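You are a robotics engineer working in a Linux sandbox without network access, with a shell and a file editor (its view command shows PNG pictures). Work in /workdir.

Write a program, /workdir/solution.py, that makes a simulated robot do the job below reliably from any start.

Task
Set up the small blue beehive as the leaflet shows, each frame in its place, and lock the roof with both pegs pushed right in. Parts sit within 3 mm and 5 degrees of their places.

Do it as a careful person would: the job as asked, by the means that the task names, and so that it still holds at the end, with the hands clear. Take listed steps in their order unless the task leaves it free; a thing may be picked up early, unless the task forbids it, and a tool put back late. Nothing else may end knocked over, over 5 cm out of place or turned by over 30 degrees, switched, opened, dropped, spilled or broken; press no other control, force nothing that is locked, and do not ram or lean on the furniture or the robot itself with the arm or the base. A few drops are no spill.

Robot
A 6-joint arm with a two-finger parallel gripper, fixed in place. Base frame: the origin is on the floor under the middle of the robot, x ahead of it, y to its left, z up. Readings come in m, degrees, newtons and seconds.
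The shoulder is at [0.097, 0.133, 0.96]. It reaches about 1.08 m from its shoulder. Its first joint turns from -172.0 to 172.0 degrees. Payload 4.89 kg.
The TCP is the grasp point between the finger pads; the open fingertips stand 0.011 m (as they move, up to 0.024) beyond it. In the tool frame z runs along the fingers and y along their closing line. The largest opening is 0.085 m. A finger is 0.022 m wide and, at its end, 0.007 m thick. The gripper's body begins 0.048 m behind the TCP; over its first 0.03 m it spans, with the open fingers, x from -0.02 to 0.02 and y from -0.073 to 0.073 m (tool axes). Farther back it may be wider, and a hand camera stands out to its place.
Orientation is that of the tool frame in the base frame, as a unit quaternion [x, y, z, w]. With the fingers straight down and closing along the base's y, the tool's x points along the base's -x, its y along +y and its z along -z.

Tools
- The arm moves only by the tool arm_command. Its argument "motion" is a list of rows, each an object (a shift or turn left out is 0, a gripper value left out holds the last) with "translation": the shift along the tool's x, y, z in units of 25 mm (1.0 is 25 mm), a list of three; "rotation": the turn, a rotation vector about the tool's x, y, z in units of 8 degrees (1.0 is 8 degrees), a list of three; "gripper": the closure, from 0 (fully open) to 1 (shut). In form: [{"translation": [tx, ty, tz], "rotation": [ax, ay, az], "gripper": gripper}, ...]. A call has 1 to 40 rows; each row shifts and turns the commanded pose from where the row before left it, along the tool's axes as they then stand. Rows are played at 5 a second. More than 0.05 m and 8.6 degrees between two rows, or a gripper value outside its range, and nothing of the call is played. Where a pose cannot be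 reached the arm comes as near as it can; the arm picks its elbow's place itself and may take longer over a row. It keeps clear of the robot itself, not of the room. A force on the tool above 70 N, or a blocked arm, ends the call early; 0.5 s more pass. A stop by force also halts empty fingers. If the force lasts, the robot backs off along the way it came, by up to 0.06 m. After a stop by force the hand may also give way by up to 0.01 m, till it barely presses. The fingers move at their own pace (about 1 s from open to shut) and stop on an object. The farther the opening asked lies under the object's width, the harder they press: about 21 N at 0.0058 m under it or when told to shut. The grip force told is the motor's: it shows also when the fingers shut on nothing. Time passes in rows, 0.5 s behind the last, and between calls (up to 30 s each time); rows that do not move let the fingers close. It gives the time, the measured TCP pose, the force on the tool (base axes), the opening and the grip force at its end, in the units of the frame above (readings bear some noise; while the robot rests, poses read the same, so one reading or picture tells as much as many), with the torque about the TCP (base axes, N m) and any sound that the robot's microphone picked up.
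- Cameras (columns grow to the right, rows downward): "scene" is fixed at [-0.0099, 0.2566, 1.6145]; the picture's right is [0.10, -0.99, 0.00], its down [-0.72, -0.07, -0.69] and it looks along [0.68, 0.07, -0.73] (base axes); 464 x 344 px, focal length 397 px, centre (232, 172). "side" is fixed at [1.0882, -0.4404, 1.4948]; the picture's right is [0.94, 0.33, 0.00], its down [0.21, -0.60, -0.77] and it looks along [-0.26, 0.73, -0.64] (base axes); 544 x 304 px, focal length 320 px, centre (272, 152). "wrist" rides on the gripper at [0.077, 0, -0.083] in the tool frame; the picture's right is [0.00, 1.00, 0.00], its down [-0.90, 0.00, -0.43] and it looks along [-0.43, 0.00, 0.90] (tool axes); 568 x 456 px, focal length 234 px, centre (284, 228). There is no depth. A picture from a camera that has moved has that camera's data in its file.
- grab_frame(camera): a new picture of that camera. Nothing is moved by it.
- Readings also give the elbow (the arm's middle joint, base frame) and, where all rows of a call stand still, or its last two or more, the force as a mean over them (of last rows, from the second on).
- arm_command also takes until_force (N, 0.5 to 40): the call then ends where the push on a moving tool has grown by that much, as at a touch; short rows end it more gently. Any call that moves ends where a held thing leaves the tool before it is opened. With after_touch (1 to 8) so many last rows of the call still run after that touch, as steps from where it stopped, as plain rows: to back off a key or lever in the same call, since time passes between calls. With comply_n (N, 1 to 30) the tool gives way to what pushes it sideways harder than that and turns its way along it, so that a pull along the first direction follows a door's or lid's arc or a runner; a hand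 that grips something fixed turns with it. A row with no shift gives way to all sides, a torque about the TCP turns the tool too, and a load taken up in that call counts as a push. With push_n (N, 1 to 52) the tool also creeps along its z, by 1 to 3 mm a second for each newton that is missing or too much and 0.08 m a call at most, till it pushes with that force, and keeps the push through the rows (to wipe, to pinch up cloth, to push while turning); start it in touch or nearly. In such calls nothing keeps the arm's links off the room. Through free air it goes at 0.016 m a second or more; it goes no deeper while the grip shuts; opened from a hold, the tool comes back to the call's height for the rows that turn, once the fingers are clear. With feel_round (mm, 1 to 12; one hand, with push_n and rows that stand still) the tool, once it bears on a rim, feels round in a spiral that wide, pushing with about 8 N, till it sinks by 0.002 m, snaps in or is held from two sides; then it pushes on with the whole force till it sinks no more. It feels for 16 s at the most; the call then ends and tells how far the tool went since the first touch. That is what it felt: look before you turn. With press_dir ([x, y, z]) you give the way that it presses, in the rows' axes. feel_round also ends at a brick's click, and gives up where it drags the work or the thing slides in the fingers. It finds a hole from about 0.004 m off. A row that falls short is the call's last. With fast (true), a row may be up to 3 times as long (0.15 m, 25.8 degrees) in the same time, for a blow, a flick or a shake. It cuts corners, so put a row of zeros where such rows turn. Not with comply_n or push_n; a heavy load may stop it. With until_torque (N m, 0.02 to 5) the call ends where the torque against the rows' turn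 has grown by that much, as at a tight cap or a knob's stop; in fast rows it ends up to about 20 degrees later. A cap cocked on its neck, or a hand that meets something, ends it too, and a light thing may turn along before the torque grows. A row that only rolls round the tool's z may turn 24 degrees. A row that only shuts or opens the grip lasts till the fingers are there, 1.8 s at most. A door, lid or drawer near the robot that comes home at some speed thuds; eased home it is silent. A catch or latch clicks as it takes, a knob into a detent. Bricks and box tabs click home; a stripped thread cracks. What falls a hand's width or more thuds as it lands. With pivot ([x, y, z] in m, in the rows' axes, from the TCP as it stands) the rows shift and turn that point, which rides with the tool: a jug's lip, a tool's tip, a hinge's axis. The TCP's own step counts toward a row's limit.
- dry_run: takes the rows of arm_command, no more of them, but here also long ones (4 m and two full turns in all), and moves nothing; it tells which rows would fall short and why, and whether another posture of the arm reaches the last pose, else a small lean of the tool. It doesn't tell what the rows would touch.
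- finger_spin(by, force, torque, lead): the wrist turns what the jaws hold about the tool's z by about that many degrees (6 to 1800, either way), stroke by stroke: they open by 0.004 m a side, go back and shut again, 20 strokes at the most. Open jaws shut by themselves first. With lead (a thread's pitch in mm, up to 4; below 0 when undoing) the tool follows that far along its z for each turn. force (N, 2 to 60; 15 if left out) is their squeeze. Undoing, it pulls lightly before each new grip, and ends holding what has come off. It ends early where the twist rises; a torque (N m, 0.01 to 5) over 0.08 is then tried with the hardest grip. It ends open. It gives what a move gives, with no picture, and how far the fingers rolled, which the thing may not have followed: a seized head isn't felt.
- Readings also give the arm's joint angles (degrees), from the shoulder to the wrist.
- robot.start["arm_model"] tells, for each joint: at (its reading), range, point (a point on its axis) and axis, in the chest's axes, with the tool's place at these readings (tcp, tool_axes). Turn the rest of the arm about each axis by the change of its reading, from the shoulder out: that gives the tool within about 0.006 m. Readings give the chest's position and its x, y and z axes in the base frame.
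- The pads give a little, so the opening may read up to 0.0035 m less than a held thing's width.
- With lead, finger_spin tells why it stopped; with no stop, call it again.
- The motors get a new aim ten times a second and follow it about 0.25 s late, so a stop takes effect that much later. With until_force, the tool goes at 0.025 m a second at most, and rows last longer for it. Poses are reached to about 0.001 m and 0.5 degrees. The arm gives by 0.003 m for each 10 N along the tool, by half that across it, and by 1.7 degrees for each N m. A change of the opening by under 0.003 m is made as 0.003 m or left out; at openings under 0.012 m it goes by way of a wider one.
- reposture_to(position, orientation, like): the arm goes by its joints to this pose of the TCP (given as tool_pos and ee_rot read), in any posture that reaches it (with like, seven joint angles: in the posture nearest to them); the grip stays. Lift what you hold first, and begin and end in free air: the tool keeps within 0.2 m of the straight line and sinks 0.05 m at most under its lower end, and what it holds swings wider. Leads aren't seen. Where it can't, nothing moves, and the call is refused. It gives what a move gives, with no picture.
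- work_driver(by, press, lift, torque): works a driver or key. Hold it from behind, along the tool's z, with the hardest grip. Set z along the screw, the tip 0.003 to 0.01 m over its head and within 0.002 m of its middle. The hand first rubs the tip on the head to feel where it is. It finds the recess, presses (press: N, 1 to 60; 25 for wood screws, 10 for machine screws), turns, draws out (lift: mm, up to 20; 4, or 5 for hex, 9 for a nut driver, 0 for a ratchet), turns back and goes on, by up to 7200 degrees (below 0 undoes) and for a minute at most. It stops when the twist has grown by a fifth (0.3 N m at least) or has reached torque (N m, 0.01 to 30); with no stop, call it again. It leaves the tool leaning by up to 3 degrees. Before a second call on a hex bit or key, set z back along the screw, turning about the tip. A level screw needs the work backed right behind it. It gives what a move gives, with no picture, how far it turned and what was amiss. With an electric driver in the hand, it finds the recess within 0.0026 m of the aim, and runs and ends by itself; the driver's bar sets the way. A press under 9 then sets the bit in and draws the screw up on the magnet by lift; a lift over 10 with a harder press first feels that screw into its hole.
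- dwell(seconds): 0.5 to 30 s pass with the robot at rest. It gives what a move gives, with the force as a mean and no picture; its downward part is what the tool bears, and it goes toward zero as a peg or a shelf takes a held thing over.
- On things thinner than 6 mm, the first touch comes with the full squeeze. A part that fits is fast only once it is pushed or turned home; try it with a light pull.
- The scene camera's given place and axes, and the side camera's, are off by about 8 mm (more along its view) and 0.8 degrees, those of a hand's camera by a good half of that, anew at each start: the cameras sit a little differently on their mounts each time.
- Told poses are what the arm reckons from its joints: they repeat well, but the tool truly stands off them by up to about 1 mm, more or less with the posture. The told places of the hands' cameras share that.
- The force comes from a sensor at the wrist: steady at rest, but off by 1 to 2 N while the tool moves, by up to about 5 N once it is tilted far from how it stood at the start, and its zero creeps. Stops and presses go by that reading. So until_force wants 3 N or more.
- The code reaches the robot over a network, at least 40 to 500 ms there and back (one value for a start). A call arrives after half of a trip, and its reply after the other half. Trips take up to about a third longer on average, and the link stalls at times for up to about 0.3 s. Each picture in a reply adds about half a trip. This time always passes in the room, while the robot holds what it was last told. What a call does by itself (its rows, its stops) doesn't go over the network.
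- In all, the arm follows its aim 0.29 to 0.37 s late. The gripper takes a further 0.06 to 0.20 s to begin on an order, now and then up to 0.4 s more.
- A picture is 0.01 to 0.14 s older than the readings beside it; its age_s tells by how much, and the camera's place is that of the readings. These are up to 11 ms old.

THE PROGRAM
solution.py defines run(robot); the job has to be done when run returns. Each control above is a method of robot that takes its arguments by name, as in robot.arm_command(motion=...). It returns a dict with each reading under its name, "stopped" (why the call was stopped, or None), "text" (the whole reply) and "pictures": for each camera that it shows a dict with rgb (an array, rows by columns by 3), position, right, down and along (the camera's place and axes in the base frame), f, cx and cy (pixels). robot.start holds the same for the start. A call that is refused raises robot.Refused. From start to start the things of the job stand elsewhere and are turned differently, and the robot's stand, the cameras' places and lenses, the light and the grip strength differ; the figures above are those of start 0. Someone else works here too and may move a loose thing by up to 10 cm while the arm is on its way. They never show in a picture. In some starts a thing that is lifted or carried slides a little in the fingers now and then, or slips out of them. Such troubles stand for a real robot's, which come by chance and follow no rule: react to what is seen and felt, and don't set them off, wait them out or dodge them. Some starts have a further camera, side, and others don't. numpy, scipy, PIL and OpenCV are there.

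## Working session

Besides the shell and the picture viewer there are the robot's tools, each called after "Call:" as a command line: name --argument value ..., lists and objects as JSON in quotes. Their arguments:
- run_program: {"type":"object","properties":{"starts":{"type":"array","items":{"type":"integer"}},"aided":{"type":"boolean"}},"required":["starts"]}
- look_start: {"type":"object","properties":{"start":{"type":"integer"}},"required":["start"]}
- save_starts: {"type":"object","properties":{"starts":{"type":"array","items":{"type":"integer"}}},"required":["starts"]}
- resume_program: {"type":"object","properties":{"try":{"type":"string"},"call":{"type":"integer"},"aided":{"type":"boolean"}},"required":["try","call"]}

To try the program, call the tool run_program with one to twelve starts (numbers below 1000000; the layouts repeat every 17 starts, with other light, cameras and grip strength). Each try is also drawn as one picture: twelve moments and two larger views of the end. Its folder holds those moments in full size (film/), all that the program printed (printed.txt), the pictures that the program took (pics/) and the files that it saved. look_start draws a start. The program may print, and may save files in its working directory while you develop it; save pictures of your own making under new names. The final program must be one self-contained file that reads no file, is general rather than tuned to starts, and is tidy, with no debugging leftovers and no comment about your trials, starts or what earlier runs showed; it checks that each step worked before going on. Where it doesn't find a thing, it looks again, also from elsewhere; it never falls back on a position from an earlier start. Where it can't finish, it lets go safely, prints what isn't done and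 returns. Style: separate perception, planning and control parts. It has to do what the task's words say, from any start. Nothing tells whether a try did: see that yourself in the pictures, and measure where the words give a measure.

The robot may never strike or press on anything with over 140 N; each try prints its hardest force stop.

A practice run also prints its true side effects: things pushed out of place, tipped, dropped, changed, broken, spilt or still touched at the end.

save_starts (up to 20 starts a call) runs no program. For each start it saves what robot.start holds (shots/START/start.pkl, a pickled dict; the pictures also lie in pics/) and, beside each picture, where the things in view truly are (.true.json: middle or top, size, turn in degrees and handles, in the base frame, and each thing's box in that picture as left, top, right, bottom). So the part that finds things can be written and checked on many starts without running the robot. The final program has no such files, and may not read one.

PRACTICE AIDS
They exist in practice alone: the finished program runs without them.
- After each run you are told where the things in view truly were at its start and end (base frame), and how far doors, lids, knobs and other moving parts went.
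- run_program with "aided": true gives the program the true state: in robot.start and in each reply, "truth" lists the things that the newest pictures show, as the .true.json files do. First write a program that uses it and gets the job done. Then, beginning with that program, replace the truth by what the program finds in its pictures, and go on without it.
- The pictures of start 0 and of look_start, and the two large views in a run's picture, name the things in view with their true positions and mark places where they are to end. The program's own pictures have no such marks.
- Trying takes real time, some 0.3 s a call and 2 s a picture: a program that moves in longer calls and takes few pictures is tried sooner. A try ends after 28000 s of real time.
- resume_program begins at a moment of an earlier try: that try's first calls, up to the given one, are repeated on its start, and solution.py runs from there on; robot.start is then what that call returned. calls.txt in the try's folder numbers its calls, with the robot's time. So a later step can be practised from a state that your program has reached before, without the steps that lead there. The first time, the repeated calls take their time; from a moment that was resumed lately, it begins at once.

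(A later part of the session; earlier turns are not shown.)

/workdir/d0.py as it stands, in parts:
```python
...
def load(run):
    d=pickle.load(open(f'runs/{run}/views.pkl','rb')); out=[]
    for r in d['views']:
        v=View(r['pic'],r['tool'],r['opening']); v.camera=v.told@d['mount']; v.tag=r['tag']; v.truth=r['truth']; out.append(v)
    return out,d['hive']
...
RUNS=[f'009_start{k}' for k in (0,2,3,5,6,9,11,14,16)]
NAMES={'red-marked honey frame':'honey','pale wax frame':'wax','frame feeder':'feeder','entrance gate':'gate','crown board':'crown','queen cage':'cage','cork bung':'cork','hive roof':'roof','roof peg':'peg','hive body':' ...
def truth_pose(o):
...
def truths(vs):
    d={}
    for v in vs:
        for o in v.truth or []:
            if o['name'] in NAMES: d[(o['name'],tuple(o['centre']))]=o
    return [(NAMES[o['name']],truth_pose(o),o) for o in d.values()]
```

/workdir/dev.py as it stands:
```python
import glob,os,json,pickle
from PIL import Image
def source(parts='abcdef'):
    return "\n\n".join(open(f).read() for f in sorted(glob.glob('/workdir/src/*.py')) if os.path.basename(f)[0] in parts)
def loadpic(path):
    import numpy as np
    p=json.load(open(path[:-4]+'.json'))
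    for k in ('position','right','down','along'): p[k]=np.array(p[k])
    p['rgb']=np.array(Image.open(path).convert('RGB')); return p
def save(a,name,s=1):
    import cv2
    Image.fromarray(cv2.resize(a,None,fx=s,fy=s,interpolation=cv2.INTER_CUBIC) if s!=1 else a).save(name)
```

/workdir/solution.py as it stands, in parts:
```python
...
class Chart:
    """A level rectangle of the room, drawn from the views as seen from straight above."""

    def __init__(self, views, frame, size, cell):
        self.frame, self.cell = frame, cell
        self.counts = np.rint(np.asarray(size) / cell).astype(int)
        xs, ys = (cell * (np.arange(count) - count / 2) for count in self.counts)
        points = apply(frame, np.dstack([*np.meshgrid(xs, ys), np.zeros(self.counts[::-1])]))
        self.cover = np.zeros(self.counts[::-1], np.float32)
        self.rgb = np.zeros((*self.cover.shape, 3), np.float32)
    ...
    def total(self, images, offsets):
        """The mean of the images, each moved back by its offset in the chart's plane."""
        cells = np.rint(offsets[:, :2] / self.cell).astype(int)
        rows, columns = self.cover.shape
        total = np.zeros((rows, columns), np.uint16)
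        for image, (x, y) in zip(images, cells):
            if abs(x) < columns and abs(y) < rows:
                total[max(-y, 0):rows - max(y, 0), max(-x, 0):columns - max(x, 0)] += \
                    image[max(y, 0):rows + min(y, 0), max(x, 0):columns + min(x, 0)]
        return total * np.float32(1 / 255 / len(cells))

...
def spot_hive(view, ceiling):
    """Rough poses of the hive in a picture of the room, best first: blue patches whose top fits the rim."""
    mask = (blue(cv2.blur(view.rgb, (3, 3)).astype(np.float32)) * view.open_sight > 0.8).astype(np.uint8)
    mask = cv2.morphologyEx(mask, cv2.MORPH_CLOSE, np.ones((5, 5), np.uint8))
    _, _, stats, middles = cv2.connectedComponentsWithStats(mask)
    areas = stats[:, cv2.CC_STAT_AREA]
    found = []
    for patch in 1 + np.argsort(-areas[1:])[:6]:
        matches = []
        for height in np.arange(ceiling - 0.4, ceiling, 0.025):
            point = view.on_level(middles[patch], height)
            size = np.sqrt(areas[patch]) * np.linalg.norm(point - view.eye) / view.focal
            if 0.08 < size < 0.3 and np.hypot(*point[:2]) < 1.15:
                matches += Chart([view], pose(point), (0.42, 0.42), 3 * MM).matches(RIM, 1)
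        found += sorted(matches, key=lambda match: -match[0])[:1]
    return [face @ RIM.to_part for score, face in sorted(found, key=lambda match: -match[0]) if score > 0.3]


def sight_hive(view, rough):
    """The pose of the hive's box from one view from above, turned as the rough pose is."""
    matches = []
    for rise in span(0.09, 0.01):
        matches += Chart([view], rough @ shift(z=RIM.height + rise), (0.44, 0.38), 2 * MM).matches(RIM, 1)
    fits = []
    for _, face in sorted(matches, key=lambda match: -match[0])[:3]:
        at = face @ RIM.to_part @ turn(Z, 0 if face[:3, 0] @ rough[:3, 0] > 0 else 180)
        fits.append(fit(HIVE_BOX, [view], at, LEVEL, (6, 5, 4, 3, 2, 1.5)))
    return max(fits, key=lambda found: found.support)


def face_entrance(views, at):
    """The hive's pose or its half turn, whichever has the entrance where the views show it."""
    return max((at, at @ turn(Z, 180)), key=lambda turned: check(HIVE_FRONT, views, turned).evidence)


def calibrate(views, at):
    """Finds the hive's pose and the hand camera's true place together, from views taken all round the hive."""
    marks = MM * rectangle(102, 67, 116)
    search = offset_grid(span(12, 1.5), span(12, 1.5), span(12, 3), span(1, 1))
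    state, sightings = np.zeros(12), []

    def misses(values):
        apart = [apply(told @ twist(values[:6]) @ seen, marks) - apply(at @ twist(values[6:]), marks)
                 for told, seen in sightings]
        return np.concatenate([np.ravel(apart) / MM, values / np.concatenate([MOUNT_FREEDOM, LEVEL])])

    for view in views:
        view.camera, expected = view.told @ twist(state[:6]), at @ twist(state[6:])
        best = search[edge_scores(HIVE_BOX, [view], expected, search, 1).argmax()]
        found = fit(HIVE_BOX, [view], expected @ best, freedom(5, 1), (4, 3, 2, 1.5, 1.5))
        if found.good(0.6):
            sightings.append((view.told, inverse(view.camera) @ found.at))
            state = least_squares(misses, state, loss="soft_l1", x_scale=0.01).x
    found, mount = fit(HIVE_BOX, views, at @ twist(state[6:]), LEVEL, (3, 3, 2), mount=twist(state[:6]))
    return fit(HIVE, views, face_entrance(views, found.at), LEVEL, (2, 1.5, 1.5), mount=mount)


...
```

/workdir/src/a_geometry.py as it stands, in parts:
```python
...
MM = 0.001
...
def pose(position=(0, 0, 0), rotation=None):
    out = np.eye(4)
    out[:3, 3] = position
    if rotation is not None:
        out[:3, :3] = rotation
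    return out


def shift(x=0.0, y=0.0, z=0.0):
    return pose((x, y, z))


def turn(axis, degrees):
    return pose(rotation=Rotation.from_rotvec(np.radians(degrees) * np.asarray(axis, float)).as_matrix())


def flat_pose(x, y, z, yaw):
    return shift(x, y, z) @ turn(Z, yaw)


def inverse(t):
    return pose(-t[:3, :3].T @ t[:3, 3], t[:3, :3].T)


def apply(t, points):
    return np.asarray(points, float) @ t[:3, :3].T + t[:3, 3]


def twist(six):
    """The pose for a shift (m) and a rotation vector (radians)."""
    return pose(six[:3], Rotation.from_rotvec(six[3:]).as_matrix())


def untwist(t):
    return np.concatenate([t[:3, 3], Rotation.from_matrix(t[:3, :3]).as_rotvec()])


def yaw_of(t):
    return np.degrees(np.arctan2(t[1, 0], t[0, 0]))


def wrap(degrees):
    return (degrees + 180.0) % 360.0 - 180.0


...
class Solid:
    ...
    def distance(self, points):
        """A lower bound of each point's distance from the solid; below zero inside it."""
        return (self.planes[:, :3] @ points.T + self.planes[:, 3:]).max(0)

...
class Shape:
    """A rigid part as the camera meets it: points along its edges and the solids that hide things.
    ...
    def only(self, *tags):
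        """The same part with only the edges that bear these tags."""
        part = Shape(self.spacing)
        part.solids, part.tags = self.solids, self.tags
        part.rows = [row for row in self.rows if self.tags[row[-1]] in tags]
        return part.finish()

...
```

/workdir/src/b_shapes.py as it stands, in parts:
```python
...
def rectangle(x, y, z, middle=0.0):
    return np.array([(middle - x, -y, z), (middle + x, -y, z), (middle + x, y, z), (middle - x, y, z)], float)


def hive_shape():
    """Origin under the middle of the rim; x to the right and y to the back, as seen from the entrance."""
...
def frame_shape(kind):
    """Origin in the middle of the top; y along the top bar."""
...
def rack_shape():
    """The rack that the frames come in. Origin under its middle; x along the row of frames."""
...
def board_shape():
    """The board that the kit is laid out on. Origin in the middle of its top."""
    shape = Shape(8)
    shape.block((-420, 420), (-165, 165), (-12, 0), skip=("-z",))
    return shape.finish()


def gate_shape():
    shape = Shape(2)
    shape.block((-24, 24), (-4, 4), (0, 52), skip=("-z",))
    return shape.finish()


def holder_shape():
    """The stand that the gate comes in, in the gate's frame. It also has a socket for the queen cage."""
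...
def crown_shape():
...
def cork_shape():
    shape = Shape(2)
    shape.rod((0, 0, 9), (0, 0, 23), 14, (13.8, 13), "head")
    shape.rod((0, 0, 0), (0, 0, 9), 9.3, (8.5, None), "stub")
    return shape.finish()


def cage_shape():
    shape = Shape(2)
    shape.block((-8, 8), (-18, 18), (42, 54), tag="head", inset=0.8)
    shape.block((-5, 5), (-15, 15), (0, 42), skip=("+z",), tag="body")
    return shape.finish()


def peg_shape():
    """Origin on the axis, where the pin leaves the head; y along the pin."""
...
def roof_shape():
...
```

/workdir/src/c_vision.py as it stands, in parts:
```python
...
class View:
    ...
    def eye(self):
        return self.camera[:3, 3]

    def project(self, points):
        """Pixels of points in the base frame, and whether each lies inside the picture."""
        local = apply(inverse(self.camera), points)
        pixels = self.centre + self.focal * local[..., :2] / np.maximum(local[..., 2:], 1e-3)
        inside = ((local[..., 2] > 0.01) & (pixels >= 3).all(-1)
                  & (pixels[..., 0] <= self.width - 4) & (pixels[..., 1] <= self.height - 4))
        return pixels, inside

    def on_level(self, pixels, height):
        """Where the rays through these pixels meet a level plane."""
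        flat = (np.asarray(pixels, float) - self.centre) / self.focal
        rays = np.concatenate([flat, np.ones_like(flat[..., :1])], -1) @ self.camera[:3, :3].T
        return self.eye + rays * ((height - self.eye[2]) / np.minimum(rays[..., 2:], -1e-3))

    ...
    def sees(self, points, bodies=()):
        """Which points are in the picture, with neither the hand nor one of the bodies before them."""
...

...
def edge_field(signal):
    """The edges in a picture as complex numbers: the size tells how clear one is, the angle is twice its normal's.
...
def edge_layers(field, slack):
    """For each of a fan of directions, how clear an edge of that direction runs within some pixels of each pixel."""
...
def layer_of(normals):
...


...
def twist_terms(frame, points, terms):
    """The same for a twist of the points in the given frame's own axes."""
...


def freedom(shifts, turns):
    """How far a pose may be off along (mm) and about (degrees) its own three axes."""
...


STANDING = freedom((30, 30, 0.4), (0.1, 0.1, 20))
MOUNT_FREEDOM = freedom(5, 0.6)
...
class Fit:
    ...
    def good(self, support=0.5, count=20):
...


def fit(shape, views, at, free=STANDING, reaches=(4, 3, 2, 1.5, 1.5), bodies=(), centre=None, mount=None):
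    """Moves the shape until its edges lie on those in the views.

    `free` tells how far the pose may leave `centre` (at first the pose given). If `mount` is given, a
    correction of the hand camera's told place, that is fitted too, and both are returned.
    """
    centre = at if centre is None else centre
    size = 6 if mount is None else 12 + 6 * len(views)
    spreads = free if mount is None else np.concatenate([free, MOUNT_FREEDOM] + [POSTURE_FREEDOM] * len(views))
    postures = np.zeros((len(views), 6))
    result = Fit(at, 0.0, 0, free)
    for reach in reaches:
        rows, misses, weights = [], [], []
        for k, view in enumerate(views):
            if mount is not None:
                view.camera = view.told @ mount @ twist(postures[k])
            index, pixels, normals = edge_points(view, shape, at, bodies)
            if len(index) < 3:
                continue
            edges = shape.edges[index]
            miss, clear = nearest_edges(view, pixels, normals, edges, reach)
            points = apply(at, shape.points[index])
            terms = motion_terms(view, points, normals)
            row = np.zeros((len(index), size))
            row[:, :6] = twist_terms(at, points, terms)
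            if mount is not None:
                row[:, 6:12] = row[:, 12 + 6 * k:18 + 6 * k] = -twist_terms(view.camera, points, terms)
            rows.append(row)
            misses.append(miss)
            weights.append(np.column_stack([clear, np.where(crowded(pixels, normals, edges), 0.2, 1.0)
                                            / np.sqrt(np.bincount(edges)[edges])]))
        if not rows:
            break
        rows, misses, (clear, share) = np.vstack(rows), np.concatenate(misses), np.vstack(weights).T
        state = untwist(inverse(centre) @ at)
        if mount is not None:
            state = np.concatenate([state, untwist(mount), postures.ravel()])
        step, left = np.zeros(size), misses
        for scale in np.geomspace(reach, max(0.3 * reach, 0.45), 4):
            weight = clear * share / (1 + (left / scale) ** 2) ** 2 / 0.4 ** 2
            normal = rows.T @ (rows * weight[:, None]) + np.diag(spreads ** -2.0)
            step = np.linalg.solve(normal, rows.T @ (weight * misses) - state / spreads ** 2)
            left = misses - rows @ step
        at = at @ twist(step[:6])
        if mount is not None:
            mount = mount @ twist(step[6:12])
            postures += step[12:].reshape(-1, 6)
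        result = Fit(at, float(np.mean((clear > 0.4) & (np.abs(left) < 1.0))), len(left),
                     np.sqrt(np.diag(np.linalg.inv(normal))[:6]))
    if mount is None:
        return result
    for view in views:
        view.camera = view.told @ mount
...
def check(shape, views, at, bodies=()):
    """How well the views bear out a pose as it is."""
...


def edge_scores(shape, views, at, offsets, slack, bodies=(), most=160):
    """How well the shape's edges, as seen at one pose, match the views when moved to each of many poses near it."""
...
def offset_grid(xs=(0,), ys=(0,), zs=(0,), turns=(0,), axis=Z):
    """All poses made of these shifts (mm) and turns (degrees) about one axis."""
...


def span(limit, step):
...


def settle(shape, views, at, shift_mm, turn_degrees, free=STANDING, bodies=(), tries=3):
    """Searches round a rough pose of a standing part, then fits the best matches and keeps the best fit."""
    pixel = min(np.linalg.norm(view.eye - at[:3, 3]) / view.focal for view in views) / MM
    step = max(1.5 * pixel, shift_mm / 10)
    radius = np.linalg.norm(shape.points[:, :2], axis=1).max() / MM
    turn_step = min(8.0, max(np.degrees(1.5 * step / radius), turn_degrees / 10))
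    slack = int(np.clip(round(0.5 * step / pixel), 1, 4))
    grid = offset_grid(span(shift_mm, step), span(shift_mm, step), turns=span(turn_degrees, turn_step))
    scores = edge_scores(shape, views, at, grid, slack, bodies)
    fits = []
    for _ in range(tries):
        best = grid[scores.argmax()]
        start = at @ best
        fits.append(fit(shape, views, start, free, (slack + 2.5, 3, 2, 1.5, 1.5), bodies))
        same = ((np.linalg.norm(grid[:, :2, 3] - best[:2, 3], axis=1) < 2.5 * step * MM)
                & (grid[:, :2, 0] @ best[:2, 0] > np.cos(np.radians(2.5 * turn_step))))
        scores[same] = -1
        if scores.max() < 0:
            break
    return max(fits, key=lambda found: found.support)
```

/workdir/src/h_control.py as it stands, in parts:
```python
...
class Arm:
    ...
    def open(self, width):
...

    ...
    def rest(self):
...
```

View /workdir/v/o.png

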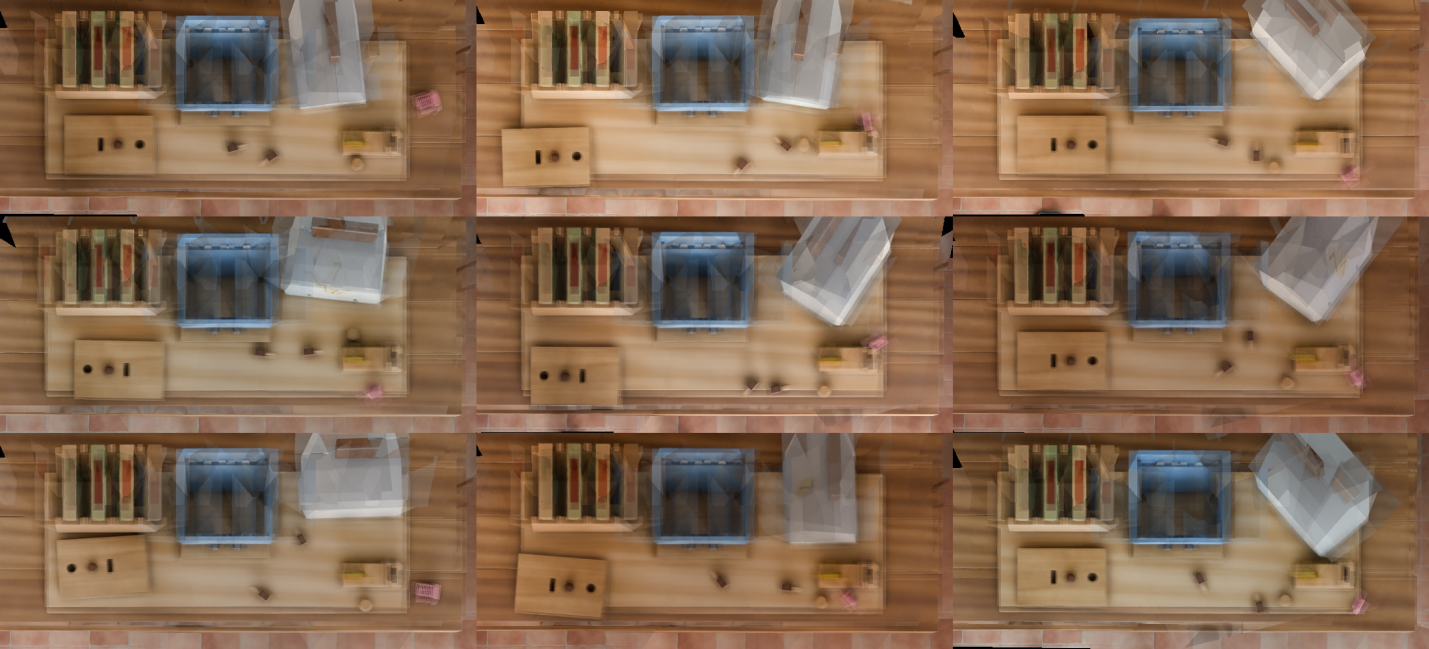

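```bash
cd /workdir && python - <<'EOF'
import re
p='src/c_vision.py'; s=open(p).read()
old=s[s.index('def fit(shape'):s.index('    size = 6 if mount is None')]
new='''def fit(shape, views, at, free=STANDING, reaches=(4, 3, 2, 1.5, 1.5), bodies=(), frame=None, mount=None):
    """Moves the shape until its edges lie on those in the views.

    `free` tells how far it may move in the axes of `frame` (if not given, a level frame at its middle).
    If `mount` is given, a correction of the hand camera's told place, that is fitted too, and both are returned.
    """
    frame = pose(apply(at, shape.middle)) if frame is None else frame
    in_frame, moved = inverse(frame) @ at, np.eye(4)
'''
s=s.replace(old,new)
s=s.replace("row[:, :6] = twist_terms(at, points, terms)","row[:, :6] = twist_terms(frame @ moved, points, terms)")
s=s.replace("state = untwist(inverse(centre) @ at)","state = untwist(moved)")
s=s.replace("        at = at @ twist(step[:6])\n","        moved = moved @ twist(step[:6])\n        at = frame @ moved @ in_frame\n")
old=s[s.index('def settle('):]
new='''def best_fit(shape, views, at, frame, grid, slack, free, bodies=(), tries=3):
    """Tries the shape at each move of a grid, given in a frame's axes, then fits the best matches and keeps the best."""
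    in_frame = inverse(frame) @ at
    offsets = inverse(in_frame) @ grid @ in_frame
    scores = edge_scores(shape, views, at, offsets, slack, bodies)
    pixel = min(np.linalg.norm(view.eye - apply(at, shape.middle)) / view.focal for view in views)
    marks = shape.points[::max(1, len(shape.points) // 12)]
    places = np.einsum("kij,nj->kni", offsets[:, :3, :3], marks) + offsets[:, None, :3, 3]
    fits = []
    while len(fits) < tries and scores.max() >= 0:
        best = scores.argmax()
        fits.append(fit(shape, views, at @ offsets[best], free, (slack + 2.5, 3, 2, 1.5, 1.5), bodies,
                        frame @ grid[best]))
        scores[np.linalg.norm(places - places[best], axis=2).max(1) < (2 * slack + 2) * pixel] = -1
    return max(fits, key=lambda found: found.support)


def settle(shape, views, at, shift_mm, turn_degrees, free=STANDING, bodies=(), tries=3):
    """Searches round the rough pose of a part that rests on something level, and fits it there."""
    frame = pose(apply(at, shape.middle))
    pixel = min(np.linalg.norm(view.eye - frame[:3, 3]) / view.focal for view in views) / MM
    step = max(1.5 * pixel, shift_mm / 10)
    radius = np.linalg.norm((apply(at, shape.points) - frame[:3, 3])[:, :2], axis=1).max() / MM
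    turn_step = min(8.0, max(np.degrees(1.5 * step / radius), turn_degrees / 10))
    grid = offset_grid(span(shift_mm, step), span(shift_mm, step), turns=span(turn_degrees, turn_step))
    return best_fit(shape, views, at, frame, grid, int(np.clip(round(0.5 * step / pixel), 1, 4)), free, bodies, tries)
'''
s=s.replace(old,new)
open(p,'w').write(s)
EOF
cat > src/d_detect.py <<'EOF'
# ======================================================================================
# Perception: finding parts
# ======================================================================================

def ramp(values, low, high):
    return np.clip((values - low) / (high - low), 0, 1)


class Colours:
    """How much each pixel of a picture looks like each of the kit's colours, from 0 to 1."""

    def __init__(self, rgb, valid):
        red, green, blue = np.moveaxis(rgb.astype(np.float32), -1, 0)
        total = red + green + blue + 30
        self.valid = valid
        self.redder, self.yellower = 100 * (red - green) / total, 100 * (green - blue) / total
        self.light = total / (np.percentile(total[valid], 65) if valid.any() else 1.0)

    def like(self, colour):
        redder, yellower, light = self.redder, self.yellower, self.light
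        return self.valid * {
            "blue": lambda: ramp(redder + yellower, 0, -5),
            "red": lambda: ramp(redder - yellower, 10, 18) * ramp(redder, 20, 27),
            "green": lambda: ramp(redder, 0, -5) * ramp(yellower, 3, 8),
            "yellow": lambda: ramp(yellower - redder, 1, 6) * ramp(yellower, 11, 15) * ramp(redder, -2, 3),
            "pink": lambda: ramp(redder, 4, 8) * ramp(yellower, 4, 1.5) * ramp(light, 0.5, 0.8),
            "grey": lambda: ramp(np.hypot(redder, yellower), 7, 4) * ramp(light, 0.4, 0.6),
            "wood": lambda: ramp(redder, 2, 5) * ramp(redder, 24, 18) * ramp(yellower, 3, 6) * ramp(light, 0.6, 0.85),
            "brown": lambda: ramp(redder, 2, 6) * ramp(redder, 28, 22) * ramp(light, 0.95, 0.7),
            "dark": lambda: ramp(light, 0.8, 0.5)}[colour]()


class Chart:
    """A level rectangle of the room, drawn from the views as seen from straight above."""

    def __init__(self, views, frame, size, cell):
        self.frame, self.cell = frame, cell
        self.counts = np.rint(np.asarray(size) / cell).astype(int)
        xs, ys = (cell * (np.arange(count) - count / 2) for count in self.counts)
        points = apply(frame, np.dstack([*np.meshgrid(xs, ys), np.zeros(self.counts[::-1])]))
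        self.cover = np.zeros(self.counts[::-1], np.float32)
        rgb = np.zeros((*self.cover.shape, 3), np.float32)
        field = np.zeros(self.cover.shape, np.complex64)
        for view in views:
            pixels = view.project(points)[0].astype(np.float32)
            steep = (view.eye[2] - frame[2, 3]) / np.linalg.norm(points - view.eye, axis=2)
            weight = (cv2.remap(view.open_sight, pixels, None, cv2.INTER_NEAREST) * np.maximum(steep, 0) ** 3
                      * (steep > 0.45)).astype(np.float32)
            if weight.any():
                left, top, width, height = cv2.boundingRect((weight > 0).astype(np.uint8))
                part = np.s_[top:top + height, left:left + width]
                signal, seen = (cv2.remap(image, pixels[part], None, cv2.INTER_LINEAR, borderMode=cv2.BORDER_REPLICATE)
                                for image in (view.signal, view.rgb))
                field[part] += weight[part] * edge_field(signal)
                rgb[part] += weight[part][..., None] * seen
                self.cover += weight
        self.colours = Colours(rgb / np.maximum(self.cover, 1e-3)[..., None], self.cover > 0)
        self.layers = edge_layers(field / np.maximum(self.cover, 1e-3), 1)

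    def total(self, images, offsets):
        """The mean of the images, each moved back by its offset in the chart's plane."""
        cells = np.rint(offsets[:, :2] / self.cell).astype(int)
        rows, columns = self.cover.shape
        total = np.zeros((rows, columns), np.uint16)
        for image, (x, y) in zip(images, cells):
            if abs(x) < columns and abs(y) < rows:
                total[max(-y, 0):rows - max(y, 0), max(-x, 0):columns - max(x, 0)] += \
                    image[max(y, 0):rows + min(y, 0), max(x, 0):columns + min(x, 0)]
        return total * np.float32(1 / 255 / len(cells))

    def matches(self, face, count):
        """The best places for a part's top face in the chart, each as a score and a pose of the part."""
        likeness = (255 * self.colours.like(face.colour)).astype(np.uint8)
        step = min(12.0, np.degrees(2.5 * self.cell / np.linalg.norm(face.points, axis=1).max()))
        yaws = np.linspace(0, face.period, int(face.period / step) + 1, endpoint=False)
        best, best_yaw = np.zeros_like(self.cover), np.zeros_like(self.cover)
        for yaw in yaws:
            turned = turn(Z, yaw)
            layers = layer_of(apply(turned, face.normals))
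            score = self.total([self.layers[k] for k in layers], apply(turned, face.points))
            score *= 0.15 + 0.85 * self.total([likeness] * len(face.inside), apply(turned, face.inside))
            best_yaw[score > best] = yaw
            np.maximum(best, score, out=best)
        found = []
        for _ in range(count):
            row, column = np.unravel_index(best.argmax(), best.shape)
            place = self.cell * (np.array([column, row]) - self.counts / 2)
            found.append((float(best[row, column]),
                          self.frame @ flat_pose(*place, 0, best_yaw[row, column]) @ face.to_part))
            cv2.circle(best, (int(column), int(row)), int(14 * MM / self.cell), 0, -1)
        return found


class Face:
    """The top face by which a resting part is found: points on its outline, and points inside that have its colour.

    `rest` is the part's pose over the ground, `centre` the middle of the face (mm, in the part's frame), and the
    outline repeats after a turn by `period`.
    """

    def __init__(self, shape, rest, centre, period, colour, inside, tags=None):
        middle = apply(rest, MM * np.array(centre, float))
        self.height, self.period, self.colour = middle[2], period, colour
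        self.to_part = pose(-middle) @ rest
        points = apply(self.to_part, shape.points)
        normals = np.cross(shape.tangents @ rest[:3, :3].T, Z)
        on_face = ((np.abs(points[:, 2]) < 4 * MM) & (np.linalg.norm(normals, axis=1) > 0.95)
                   & (shape.kinds == Shape.CONVEX) & np.isin(shape.point_tags, tags or shape.tags))
        chosen = np.flatnonzero(on_face)
        chosen = chosen[np.linspace(0, len(chosen) - 1, min(len(chosen), 40)).astype(int)]
        self.points, self.normals = points[chosen] * (1, 1, 0), normals[chosen]
        self.inside = MM * np.array([(x, y, 0) for x, y in inside], float)


def resting(shape, rotation):
    """The pose of a part that lies on the ground, turned this way."""
    return shift(z=-apply(rotation, shape.corners)[:, 2].min()) @ rotation


def lattice(xs, ys):
    return list(itertools.product(xs, ys))


HIVE, BOARD, RACK, HOLDER = hive_shape(), board_shape(), rack_shape(), holder_shape()
SHAPES = {"roof": roof_shape(), "crown board": crown_shape(), "feeder": frame_shape("feeder"),
          "honey frame": frame_shape("honey"), "wax frame": frame_shape("wax"), "gate": gate_shape(),
          "queen cage": cage_shape(), "cork": cork_shape(), "peg": peg_shape()}
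COUNTS = dict.fromkeys(SHAPES, 1) | {"honey frame": 2, "wax frame": 2, "peg": 2}


def top_faces(kind):
    """The faces that a part of this kind shows from above as it stands or lies."""
    shape, upright, racked = SHAPES[kind], np.eye(4), shift(z=97 * MM)
    return [Face(shape, *face) for face in {
        "roof": [(upright, (0, 0, 118), 180, "brown", lattice((-40, -20, 0, 20, 40), (0,)), ["handle"])],
        "crown board": [(upright, (0, 0, 11), 360, "dark", [(-18, -9), (-18, 9), (69, 0), (75, 0)])],
        "feeder": [(racked, (0, 0, 0), 180, "green", lattice((-9, 9), (-50, 0, 50)))],
        "honey frame": [(racked, (0, 0, 0), 180, "red", lattice((-3, 3), (-28, 0, 28)))],
        "wax frame": [(racked, (0, 0, 0), 180, "wood", lattice((-4, 4), (-52, -25, 0, 25, 52)))],
        "gate": [(upright, (0, 0, 52), 180, "yellow", lattice((-18, -6, 6, 18), (0,)))],
        "queen cage": [(upright, (0, 0, 54), 180, "pink", lattice((-4, 4), (-12, 0, 12))),
                       (resting(shape, turn(Y, 86)), (-5, 0, 27), 360, "pink", lattice((-23, 0, 21), (-12, 12)))],
        "cork": [(upright, (0, 0, 23), 1, "wood", lattice((-6, 6), (-6, 6)), ["head"])],
        "peg": [(shift(z=8 * MM), (0, -12, 8), 180, "brown", lattice((-4, 4), (-8, 0, 8)), ["head"])]}[kind]]


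FACES = {kind: top_faces(kind) for kind in SHAPES}


def nearest_views(views, point, count):
    """The views that show a point best."""
    showing = [view for view in views if view.sees(point[None])[0]]
    return sorted(showing, key=lambda view: np.linalg.norm(view.eye - point))[:count]


def overlaps(shape, at, bodies):
    """Whether a part at this pose would stand inside one of the bodies."""
    points = apply(at, shape.surface)
    inside = np.zeros(len(points), bool)
    for solids, place in bodies:
        local = apply(inverse(place), points)
        for solid in solids:
            inside |= solid.distance(local) < -1.5 * MM
    return inside.mean() > 0.03 or any(solids is shape.solids and np.linalg.norm(
        apply(place, shape.middle) - apply(at, shape.middle)) < 12 * MM for solids, place in bodies)


def find(kind, views, area, size, levels, bodies, count=1):
    """Fits of up to `count` parts of a kind that rest on one of the levels of an area, clear of the known bodies."""
    shape, matches = SHAPES[kind], []
    for face, level in itertools.product(FACES[kind], levels):
        chart = Chart(views, area @ shift(z=level + face.height), size, 1.5 * MM)
        matches += [(score, at, face) for score, at in chart.matches(face, count + 4)]
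    matches.sort(key=lambda match: -match[0])
    fits = []
    for score, at, face in [match for match in matches if not overlaps(shape, match[1], bodies)][:count + 3]:
        middle = at @ inverse(face.to_part)
        near = nearest_views(views, middle[:3, 3], 4)
        if score > 0.2 and near:
            turned = [middle @ turn(Z, angle) @ face.to_part for angle in ((0, 180) if face.period == 180 else (0,))]
            found = max((settle(shape, near, guess, 3, 6, bodies=bodies, tries=1) for guess in turned),
                        key=lambda found: found.support)
            found.score = score
            fits.append((score + found.support, found))
    return [found for _, found in sorted(fits, key=lambda pair: -pair[0])]


# ======================================================================================
# Perception: the hive, and the hand camera's true place
# ======================================================================================

HIVE_BOX, HIVE_FRONT = HIVE.only("rim", "inside", "corner"), HIVE.only("guide", "hole")
RIM = Face(HIVE, np.eye(4), (0, 0, 116), 180, "blue",
           lattice((-96, 96), (-50, 0, 50)) + lattice((-60, 0, 60), (-64, 64)), ["rim", "inside"])
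LEVEL = freedom(30, (0.02, 0.02, 10))


def spot_hive(view, ceiling):
    """Rough poses of the hive in a picture of the room, best first: blue patches whose top fits the rim."""
    mask = (Colours(cv2.blur(view.rgb, (3, 3)), view.open_sight > 0).like("blue") > 0.8).astype(np.uint8)
    mask = cv2.morphologyEx(mask, cv2.MORPH_CLOSE, np.ones((5, 5), np.uint8))
    _, _, stats, middles = cv2.connectedComponentsWithStats(mask)
    areas = stats[:, cv2.CC_STAT_AREA]
    found = []
    for patch in 1 + np.argsort(-areas[1:])[:6]:
        matches = []
        for height in np.arange(ceiling - 0.4, ceiling, 0.025):
            point = view.on_level(middles[patch], height)
            size = np.sqrt(areas[patch]) * np.linalg.norm(point - view.eye) / view.focal
            if 0.08 < size < 0.3 and np.hypot(*point[:2]) < 1.15:
                matches += Chart([view], pose(point), (0.42, 0.42), 3 * MM).matches(RIM, 1)
        found += sorted(matches, key=lambda match: -match[0])[:1]
    return [at for score, at in sorted(found, key=lambda match: -match[0]) if score > 0.27]


def sight_hive(view, rough):
    """The pose of the hive's box from one view from above, turned as the rough pose is."""
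    matches = []
    for rise in span(0.09, 0.01):
        matches += Chart([view], rough @ shift(z=RIM.height + rise), (0.44, 0.38), 2 * MM).matches(RIM, 1)
    fits = [fit(HIVE_BOX, [view], at @ turn(Z, 0 if at[:3, 0] @ rough[:3, 0] > 0 else 180), LEVEL, (6, 5, 4, 3, 2, 1.5))
            for _, at in sorted(matches, key=lambda match: -match[0])[:3]]
    return max(fits, key=lambda found: found.support)


def face_entrance(views, at):
    """The hive's pose or its half turn, whichever has the entrance where the views show it."""
    return max((at, at @ turn(Z, 180)), key=lambda turned: check(HIVE_FRONT, views, turned).evidence)


def calibrate(views, at):
    """Finds the hive's pose and the hand camera's true place together, from views taken all round the hive."""
    marks = MM * rectangle(102, 67, 116)
    search = offset_grid(span(12, 1.5), span(12, 1.5), span(12, 3), span(1, 1))
    state, sightings = np.zeros(12), []

    def misses(values):
        apart = [apply(told @ twist(values[:6]) @ seen, marks) - apply(at @ twist(values[6:]), marks)
                 for told, seen in sightings]
        return np.concatenate([np.ravel(apart) / MM, values / np.concatenate([MOUNT_FREEDOM, LEVEL])])

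    for view in views:
        view.camera, expected = view.told @ twist(state[:6]), at @ twist(state[6:])
        best = search[edge_scores(HIVE_BOX, [view], expected, search, 1).argmax()]
        found = fit(HIVE_BOX, [view], expected @ best, freedom(5, 1), (4, 3, 2, 1.5, 1.5))
        if found.good(0.6):
            sightings.append((view.told, inverse(view.camera) @ found.at))
            state = least_squares(misses, state, loss="soft_l1", x_scale=0.01).x
    found, mount = fit(HIVE_BOX, views, at @ twist(state[6:]), LEVEL, (3, 3, 2), mount=twist(state[:6]))
    return fit(HIVE, views, face_entrance(views, found.at), LEVEL, (2, 1.5, 1.5), mount=mount)
EOF
cat > d3.py <<'EOF'
from d0 import *
import sys
K={'roof':'roof','crown':'crown board','feeder':'feeder','honey':'honey frame','wax':'wax frame','gate':'gate','cage':'queen cage','cork':'cork','peg':'peg'}
for run in RUNS[int(sys.argv[1])::int(sys.argv[2])]:
    vs,H=load(run); T=truths(vs); sv=[v for v in vs if v.tag.startswith('survey')]
    bodies=[(HIVE.solids,H)]; t=time.time(); print(run)
    for n,kind in K.items():
        levels=(0,-0.012) if kind in('queen cage','cork','peg') else (0,)
        fits=find(kind,sv,H@shift(0.02,-0.05,0),(1.14,0.54),levels,bodies,COUNTS[kind])
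        out=f'  {n:7s}'
        for i,f in enumerate(fits):
            sh=SHAPES[kind]; d=[(np.linalg.norm(apply(f.at,sh.middle)-apply(tp,sh.middle))*1000,wrap(yaw_of(f.at)-o['yaw'])) for m,tp,o in T if m==n]; d=min(d)
            out+=f' | {"*" if d[0]<5 else " "}{f.score:.2f} {f.support:.2f} n{f.count} '+(f'{d[0]:.1f}mm {d[1]:.1f}' if d[0]<15 else '')
        for f in fits[:COUNTS[kind]]: bodies.append((SHAPES[kind].solids,f.at))
        print(out)
    print('  %.1fs'%(time.time()-t))
EOF
export OMP_NUM_THREADS=1 OPENBLAS_NUM_THREADS=1; python d3.py 0 2 > v/a.txt & python d3.py 1 2 > v/b.txt; wait; cat v/a.txt v/b.txt
```

```text
009_start0
  roof    | *0.65 0.86 n1143 0.3mm -179.6 |  0.63 0.18 n1319  |  0.61 0.17 n1087  |  0.62 0.14 n593 
  crown   | *0.82 0.77 n1513 0.5mm 0.2 |  0.51 0.51 n1242  |  0.47 0.51 n1263  |  0.45 0.31 n1016 
  feeder  | *0.84 0.58 n566 0.4mm 0.2 |  0.60 0.47 n585 9.5mm 0.2 |  0.52 0.45 n557 12.4mm 0.3 |  0.47 0.42 n597 
  honey   | *0.86 0.78 n832 0.5mm 0.2 | *0.83 0.78 n691 0.6mm 0.1 |  0.53 0.57 n887  |  0.51 0.57 n497  |  0.51 0.55 n710 
  wax     | *0.80 0.66 n511 0.8mm 0.3 |  0.76 0.24 n451  |  0.75 0.24 n430  |  0.75 0.23 n455  |  0.74 0.23 n436 
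  gate    | *0.74 0.82 n510 0.7mm 0.1 |  0.50 0.89 n37  |  0.45 0.51 n510 11.0mm -2.1 |  0.48 0.44 n103 
  cage    | *0.76 0.77 n637 1.2mm -179.7 |  0.48 0.59 n637 12.1mm 179.8 |  0.53 0.51 n668  |  0.55 0.47 n634 11.2mm 1.9
  cork    | *0.65 0.84 n290 0.4mm -154.2 |  0.37 1.00 n13  |  0.49 0.42 n290 12.2mm -139.5 |  0.45 0.47 n43 
  peg     | *0.70 0.77 n536 0.5mm 0.3 | *0.64 0.80 n470 0.9mm -0.1 |  0.54 0.44 n236  |  0.56 0.37 n242  |  0.52 0.37 n294 
  8.8s
009_start3
  roof    |  0.59 0.38 n712  |  0.62 0.22 n1098  |  0.61 0.21 n761  |  0.61 0.17 n507 
  crown   | *0.81 0.86 n1488 0.9mm -0.0 |  0.45 0.32 n1518 
  feeder 
  honey  
  wax     | *0.77 0.67 n493 0.5mm 0.1 |  0.70 0.36 n404  |  0.71 0.34 n433  |  0.69 0.26 n444  |  0.70 0.25 n212 
  gate    | *0.73 0.82 n536 0.8mm 0.1
  cage    | *0.75 0.78 n618 0.6mm 0.2 |  0.42 0.31 n627 13.6mm -173.1 |  0.28 0.43 n601 7.6mm -179.3 |  0.34 0.24 n284 11.2mm 157.5
  cork    | *0.63 0.88 n292 0.5mm -122.2 |  0.48 0.34 n293 12.1mm -124.7 |  0.39 0.30 n73  |  0.38 0.23 n74 
  peg     | *0.70 0.86 n511 1.4mm 0.0 | *0.69 0.74 n531 0.9mm 1.4 |  0.50 0.45 n532 12.4mm -0.2 |  0.47 0.46 n511 13.1mm 1.8 |  0.47 0.28 n461 
  7.2s
009_start6
  roof    | *0.69 0.88 n1166 1.3mm -0.5 |  0.71 0.23 n167  |  0.66 0.24 n170  |  0.66 0.22 n160 
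  crown   | *0.83 0.85 n1472 0.6mm -0.3 |  0.56 0.52 n1220  |  0.47 0.47 n1262  |  0.47 0.37 n1285 
  feeder  | *0.83 0.59 n564 0.9mm 0.1 |  0.64 0.44 n578 8.7mm 0.1 |  0.52 0.45 n554 13.4mm -0.2 |  0.52 0.40 n491 
  honey   | *0.86 0.77 n813 1.1mm 0.1 | *0.82 0.75 n684 1.2mm 0.1 |  0.52 0.57 n863  |  0.51 0.55 n706  |  0.50 0.53 n497 
  wax     |  0.77 0.34 n214  |  0.79 0.29 n439  |  0.79 0.29 n395  |  0.76 0.27 n450  |  0.77 0.26 n455 
  gate    | *0.76 0.81 n536 1.2mm 0.1 |  0.43 0.40 n536 10.0mm 180.0 |  0.46 0.34 n536 10.9mm 0.1
  cage    | *0.75 0.75 n597 1.0mm 0.5 |  0.57 0.48 n592 12.8mm 0.9 |  0.28 0.41 n597 11.3mm -1.2 |  0.31 0.36 n597 13.6mm 2.9
  cork    | *0.65 0.80 n292 0.9mm -137.7 |  0.44 0.81 n21  |  0.36 0.75 n24  |  0.44 0.35 n289 11.5mm -137.6
  peg     | *0.61 0.77 n502 0.7mm 0.3 | *0.66 0.69 n481 1.0mm 1.1 |  0.56 0.45 n231  |  0.56 0.43 n263  |  0.52 0.29 n355 
  8.3s
009_start11
  roof    | *0.80 0.94 n1073 1.0mm -0.3 |  0.63 0.26 n1088 12.4mm 0.1 |  0.65 0.15 n1088  |  0.63 0.11 n1054 
  crown   | *0.70 0.86 n1501 0.8mm 0.3 |  0.58 0.47 n1121  |  0.49 0.36 n871  |  0.48 0.35 n1100 
  feeder  | *0.82 0.58 n581 1.4mm -0.0 |  0.55 0.48 n594 8.9mm 0.0 |  0.53 0.46 n562 13.6mm -0.1 |  0.48 0.44 n733 
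  honey   | *0.82 0.80 n693 1.0mm 0.0 | *0.85 0.77 n838 1.2mm -0.1 |  0.52 0.59 n893  |  0.52 0.59 n704  |  0.50 0.55 n494 
  wax     | *0.72 0.70 n404 1.2mm -0.1 | *0.78 0.56 n576 1.1mm -0.1 |  0.69 0.41 n218  |  0.69 0.34 n218  |  0.67 0.33 n218 
  gate    | *0.75 0.81 n510 0.5mm 0.1 |  0.46 0.77 n61  |  0.49 0.44 n510 10.1mm 179.8
  cage    | *0.83 0.77 n598 0.6mm 179.5 |  0.51 0.62 n583 12.6mm 179.0 |  0.56 0.56 n621 14.1mm 0.8 |  0.61 0.42 n602 12.7mm 0.4
  cork    | *0.59 0.75 n290 0.6mm 120.5 |  0.49 0.42 n290 11.6mm 100.8 |  0.38 0.52 n52  |  0.44 0.28 n46 
  peg     | *0.69 0.79 n504 0.6mm 0.2 | *0.56 0.84 n505 1.0mm -0.7 |  0.55 0.48 n307  |  0.55 0.45 n318  |  0.55 0.44 n268 
  8.6s
009_start16
  roof    | *0.61 0.91 n1229 0.6mm 0.3 |  0.59 0.24 n205  |  0.60 0.21 n1011  |  0.60 0.16 n552 
  crown   | *0.82 0.82 n1509 0.5mm 0.1 |  0.56 0.53 n1222  |  0.45 0.43 n1232  |  0.43 0.31 n1518 
  feeder  | *0.83 0.60 n559 1.1mm -179.7 |  0.57 0.49 n564 8.4mm 0.3 |  0.52 0.47 n550 13.6mm 0.3 |  0.46 0.41 n582 
  honey   | *0.87 0.78 n641 1.2mm 0.3 | *0.84 0.76 n641 1.3mm 0.1 |  0.53 0.57 n846  |  0.52 0.57 n503  |  0.51 0.53 n497 
  wax     | *0.75 0.70 n378 1.4mm 0.1 | *0.72 0.62 n385 0.9mm -0.0 |  0.61 0.52 n401 13.0mm -0.1 |  0.63 0.24 n214  |  0.62 0.25 n409 
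  gate    | *0.78 0.80 n536 0.8mm 0.3 |  0.45 0.65 n95  |  0.54 0.39 n536 7.5mm 179.6 |  0.51 0.38 n530 12.5mm -4.5
  cage    | *0.78 0.78 n483 1.0mm 178.7 |  0.61 0.37 n461 12.4mm 173.0 |  0.46 0.20 n270 9.6mm -166.8 |  0.38 0.25 n382 
  cork    | *0.64 0.88 n290 0.5mm 46.3 |  0.42 0.51 n43  |  0.51 0.41 n291 12.1mm 62.6 |  0.34 0.23 n30 
  peg     | *0.67 0.76 n534 1.1mm 0.4 | *0.62 0.72 n486 0.7mm 0.2 |  0.55 0.39 n228  |  0.48 0.38 n224  |  0.48 0.28 n488 
  7.9s
009_start2
  roof    | *0.71 0.81 n818 0.4mm -0.2 |  0.73 0.31 n202  |  0.66 0.35 n205  |  0.68 0.32 n196 
  crown   | *0.85 0.93 n1391 0.2mm 0.6 |  0.54 0.41 n1089  |  0.46 0.44 n1245  |  0.48 0.29 n997 
  feeder  | *0.86 0.62 n587 0.8mm 0.2 |  0.54 0.49 n565 13.4mm 0.3 |  0.54 0.34 n607  |  0.42 0.29 n754 
  honey   | *0.87 0.78 n838 0.5mm 0.2 | *0.84 0.79 n685 0.6mm 0.2 |  0.53 0.59 n891  |  0.52 0.54 n844  |  0.51 0.53 n494 
  wax     | *0.76 0.63 n521 0.9mm 0.2 |  0.77 0.28 n216  |  0.76 0.27 n445  |  0.78 0.25 n391  |  0.77 0.24 n433 
  gate    | *0.73 0.82 n510 0.5mm 0.4 |  0.50 0.42 n510 12.3mm 1.0
  cage    | *0.67 0.65 n505 0.6mm -0.4 |  0.61 0.46 n501 13.1mm -178.0 |  0.27 0.42 n494 13.1mm 1.6 |  0.28 0.34 n478 
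  cork    | *0.58 0.78 n289 0.8mm 170.5 |  0.45 0.44 n36  |  0.43 0.41 n288 12.1mm 177.2 |  0.46 0.27 n73 
  peg     | *0.73 0.81 n461 0.8mm 0.4 | *0.72 0.78 n506 0.6mm 0.4 |  0.52 0.43 n267  |  0.52 0.40 n295  |  0.51 0.25 n363 
  8.6s
009_start5
  roof    | *0.82 0.99 n253 1.1mm 179.7 |  0.71 0.34 n677  |  0.71 0.25 n336 11.1mm 7.8 |  0.65 0.18 n198 
  crown   | *0.79 0.91 n1518 0.8mm -0.1 |  0.42 0.43 n1218  |  0.42 0.40 n1485  |  0.42 0.36 n1143 
  feeder  | *0.84 0.69 n590 0.1mm 0.1 |  0.72 0.60 n601 8.8mm 0.0 |  0.52 0.57 n570 13.0mm 0.1 |  0.49 0.50 n734 
  honey   | *0.86 0.78 n840 0.4mm -0.2 | *0.82 0.78 n950 0.4mm 0.0 |  0.52 0.58 n895  |  0.52 0.55 n497  |  0.51 0.53 n975 
  wax     | *0.72 0.74 n572 0.5mm -0.0 | *0.74 0.59 n626 0.4mm -0.1 |  0.67 0.26 n456  |  0.68 0.25 n430  |  0.67 0.25 n453 
  gate    | *0.79 0.81 n510 0.8mm -0.3 |  0.43 0.91 n33  |  0.51 0.49 n510 11.0mm 0.6 |  0.51 0.43 n510 8.8mm 0.2
  cage    | *0.64 0.80 n550 0.7mm -179.5 |  0.44 0.37 n597 13.3mm 172.6 |  0.27 0.35 n546 13.9mm -179.4 |  0.36 0.21 n612 14.5mm 162.6
  cork    | *0.49 0.68 n290 0.6mm 97.8 |  0.36 0.53 n66  |  0.36 0.40 n65  |  0.30 0.19 n59 
  peg     | *0.63 0.91 n470 1.4mm -2.6 | *0.59 0.78 n522 1.1mm -1.2 |  0.50 0.64 n66  |  0.46 0.51 n470 13.2mm -3.6 |  0.47 0.00 n116 
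  8.3s
009_start9
  roof    |  0.61 0.24 n197  |  0.62 0.21 n1196  |  0.61 0.22 n193  |  0.63 0.14 n582 
  crown   | *0.80 0.78 n1514 1.1mm 0.2 |  0.51 0.46 n1071  |  0.45 0.52 n1271  |  0.45 0.28 n984 
  feeder  | *0.81 0.61 n567 1.2mm 0.2 |  0.55 0.49 n583 9.2mm 0.2 |  0.52 0.50 n558 13.3mm -0.1 |  0.46 0.49 n598 
  honey   | *0.86 0.77 n817 0.5mm 0.1 | *0.82 0.75 n663 0.6mm 0.3 |  0.52 0.58 n884  |  0.51 0.55 n500  |  0.51 0.54 n500 
  wax     | *0.75 0.69 n398 1.2mm 0.1 | *0.79 0.63 n512 1.2mm 0.3
  gate    | *0.77 0.80 n536 1.2mm 0.2 |  0.46 0.54 n72  |  0.44 0.41 n536 9.4mm -0.4 |  0.43 0.39 n536 7.6mm 0.0
  cage    | *0.71 0.76 n552 0.7mm 0.8 |  0.59 0.47 n549 12.3mm 0.4 |  0.25 0.38 n573 10.1mm -176.6 |  0.26 0.18 n165 
  cork    | *0.58 0.85 n289 1.2mm -48.3 |  0.43 0.76 n25  |  0.37 0.51 n35  |  0.48 0.39 n290 12.5mm -42.5
  peg     | *0.60 0.88 n505 1.9mm 0.2 | *0.57 0.83 n350 1.3mm 0.7 |  0.50 0.52 n230  |  0.53 0.43 n116  |  0.50 0.46 n233 
  8.0s
009_start14
  roof    |  0.64 0.24 n205  |  0.66 0.21 n887  |  0.61 0.25 n205  |  0.61 0.20 n1210 
  crown   |  0.54 0.44 n1237  |  0.43 0.43 n1282  |  0.45 0.40 n1228  |  0.45 0.26 n1010 
  feeder  | *0.82 0.60 n586 1.3mm 0.2 |  0.52 0.49 n597 10.4mm 0.1 |  0.52 0.46 n558 12.2mm 0.1 |  0.46 0.46 n736 
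  honey   | *0.86 0.77 n845 1.0mm 0.1 | *0.84 0.75 n691 1.2mm 0.1 |  0.52 0.62 n874 9.3mm 0.1 |  0.51 0.55 n497  |  0.53 0.52 n842 
  wax     | *0.82 0.64 n520 0.7mm 0.2 | *0.73 0.66 n400 1.4mm 0.1 |  0.69 0.42 n455  |  0.69 0.39 n394  |  0.70 0.36 n452 
  gate    | *0.79 0.80 n510 0.6mm -0.1 |  0.50 0.36 n510 9.7mm 0.8
  cage    | *0.66 0.81 n579 0.4mm -179.3 |  0.46 0.37 n566 13.2mm -176.0 |  0.23 0.47 n563 11.1mm 0.7 |  0.21 0.38 n585 10.1mm 180.0
  cork    | *0.61 0.83 n292 0.3mm 158.7 |  0.49 0.34 n289 12.4mm 144.8 |  0.37 0.21 n57  |  0.42 0.14 n217 
  peg     | *0.66 0.80 n513 0.6mm 0.7 | *0.64 0.74 n491 0.9mm -1.2 |  0.60 0.25 n351  |  0.64 0.20 n363  |  0.51 0.23 n390 
  8.5s
```

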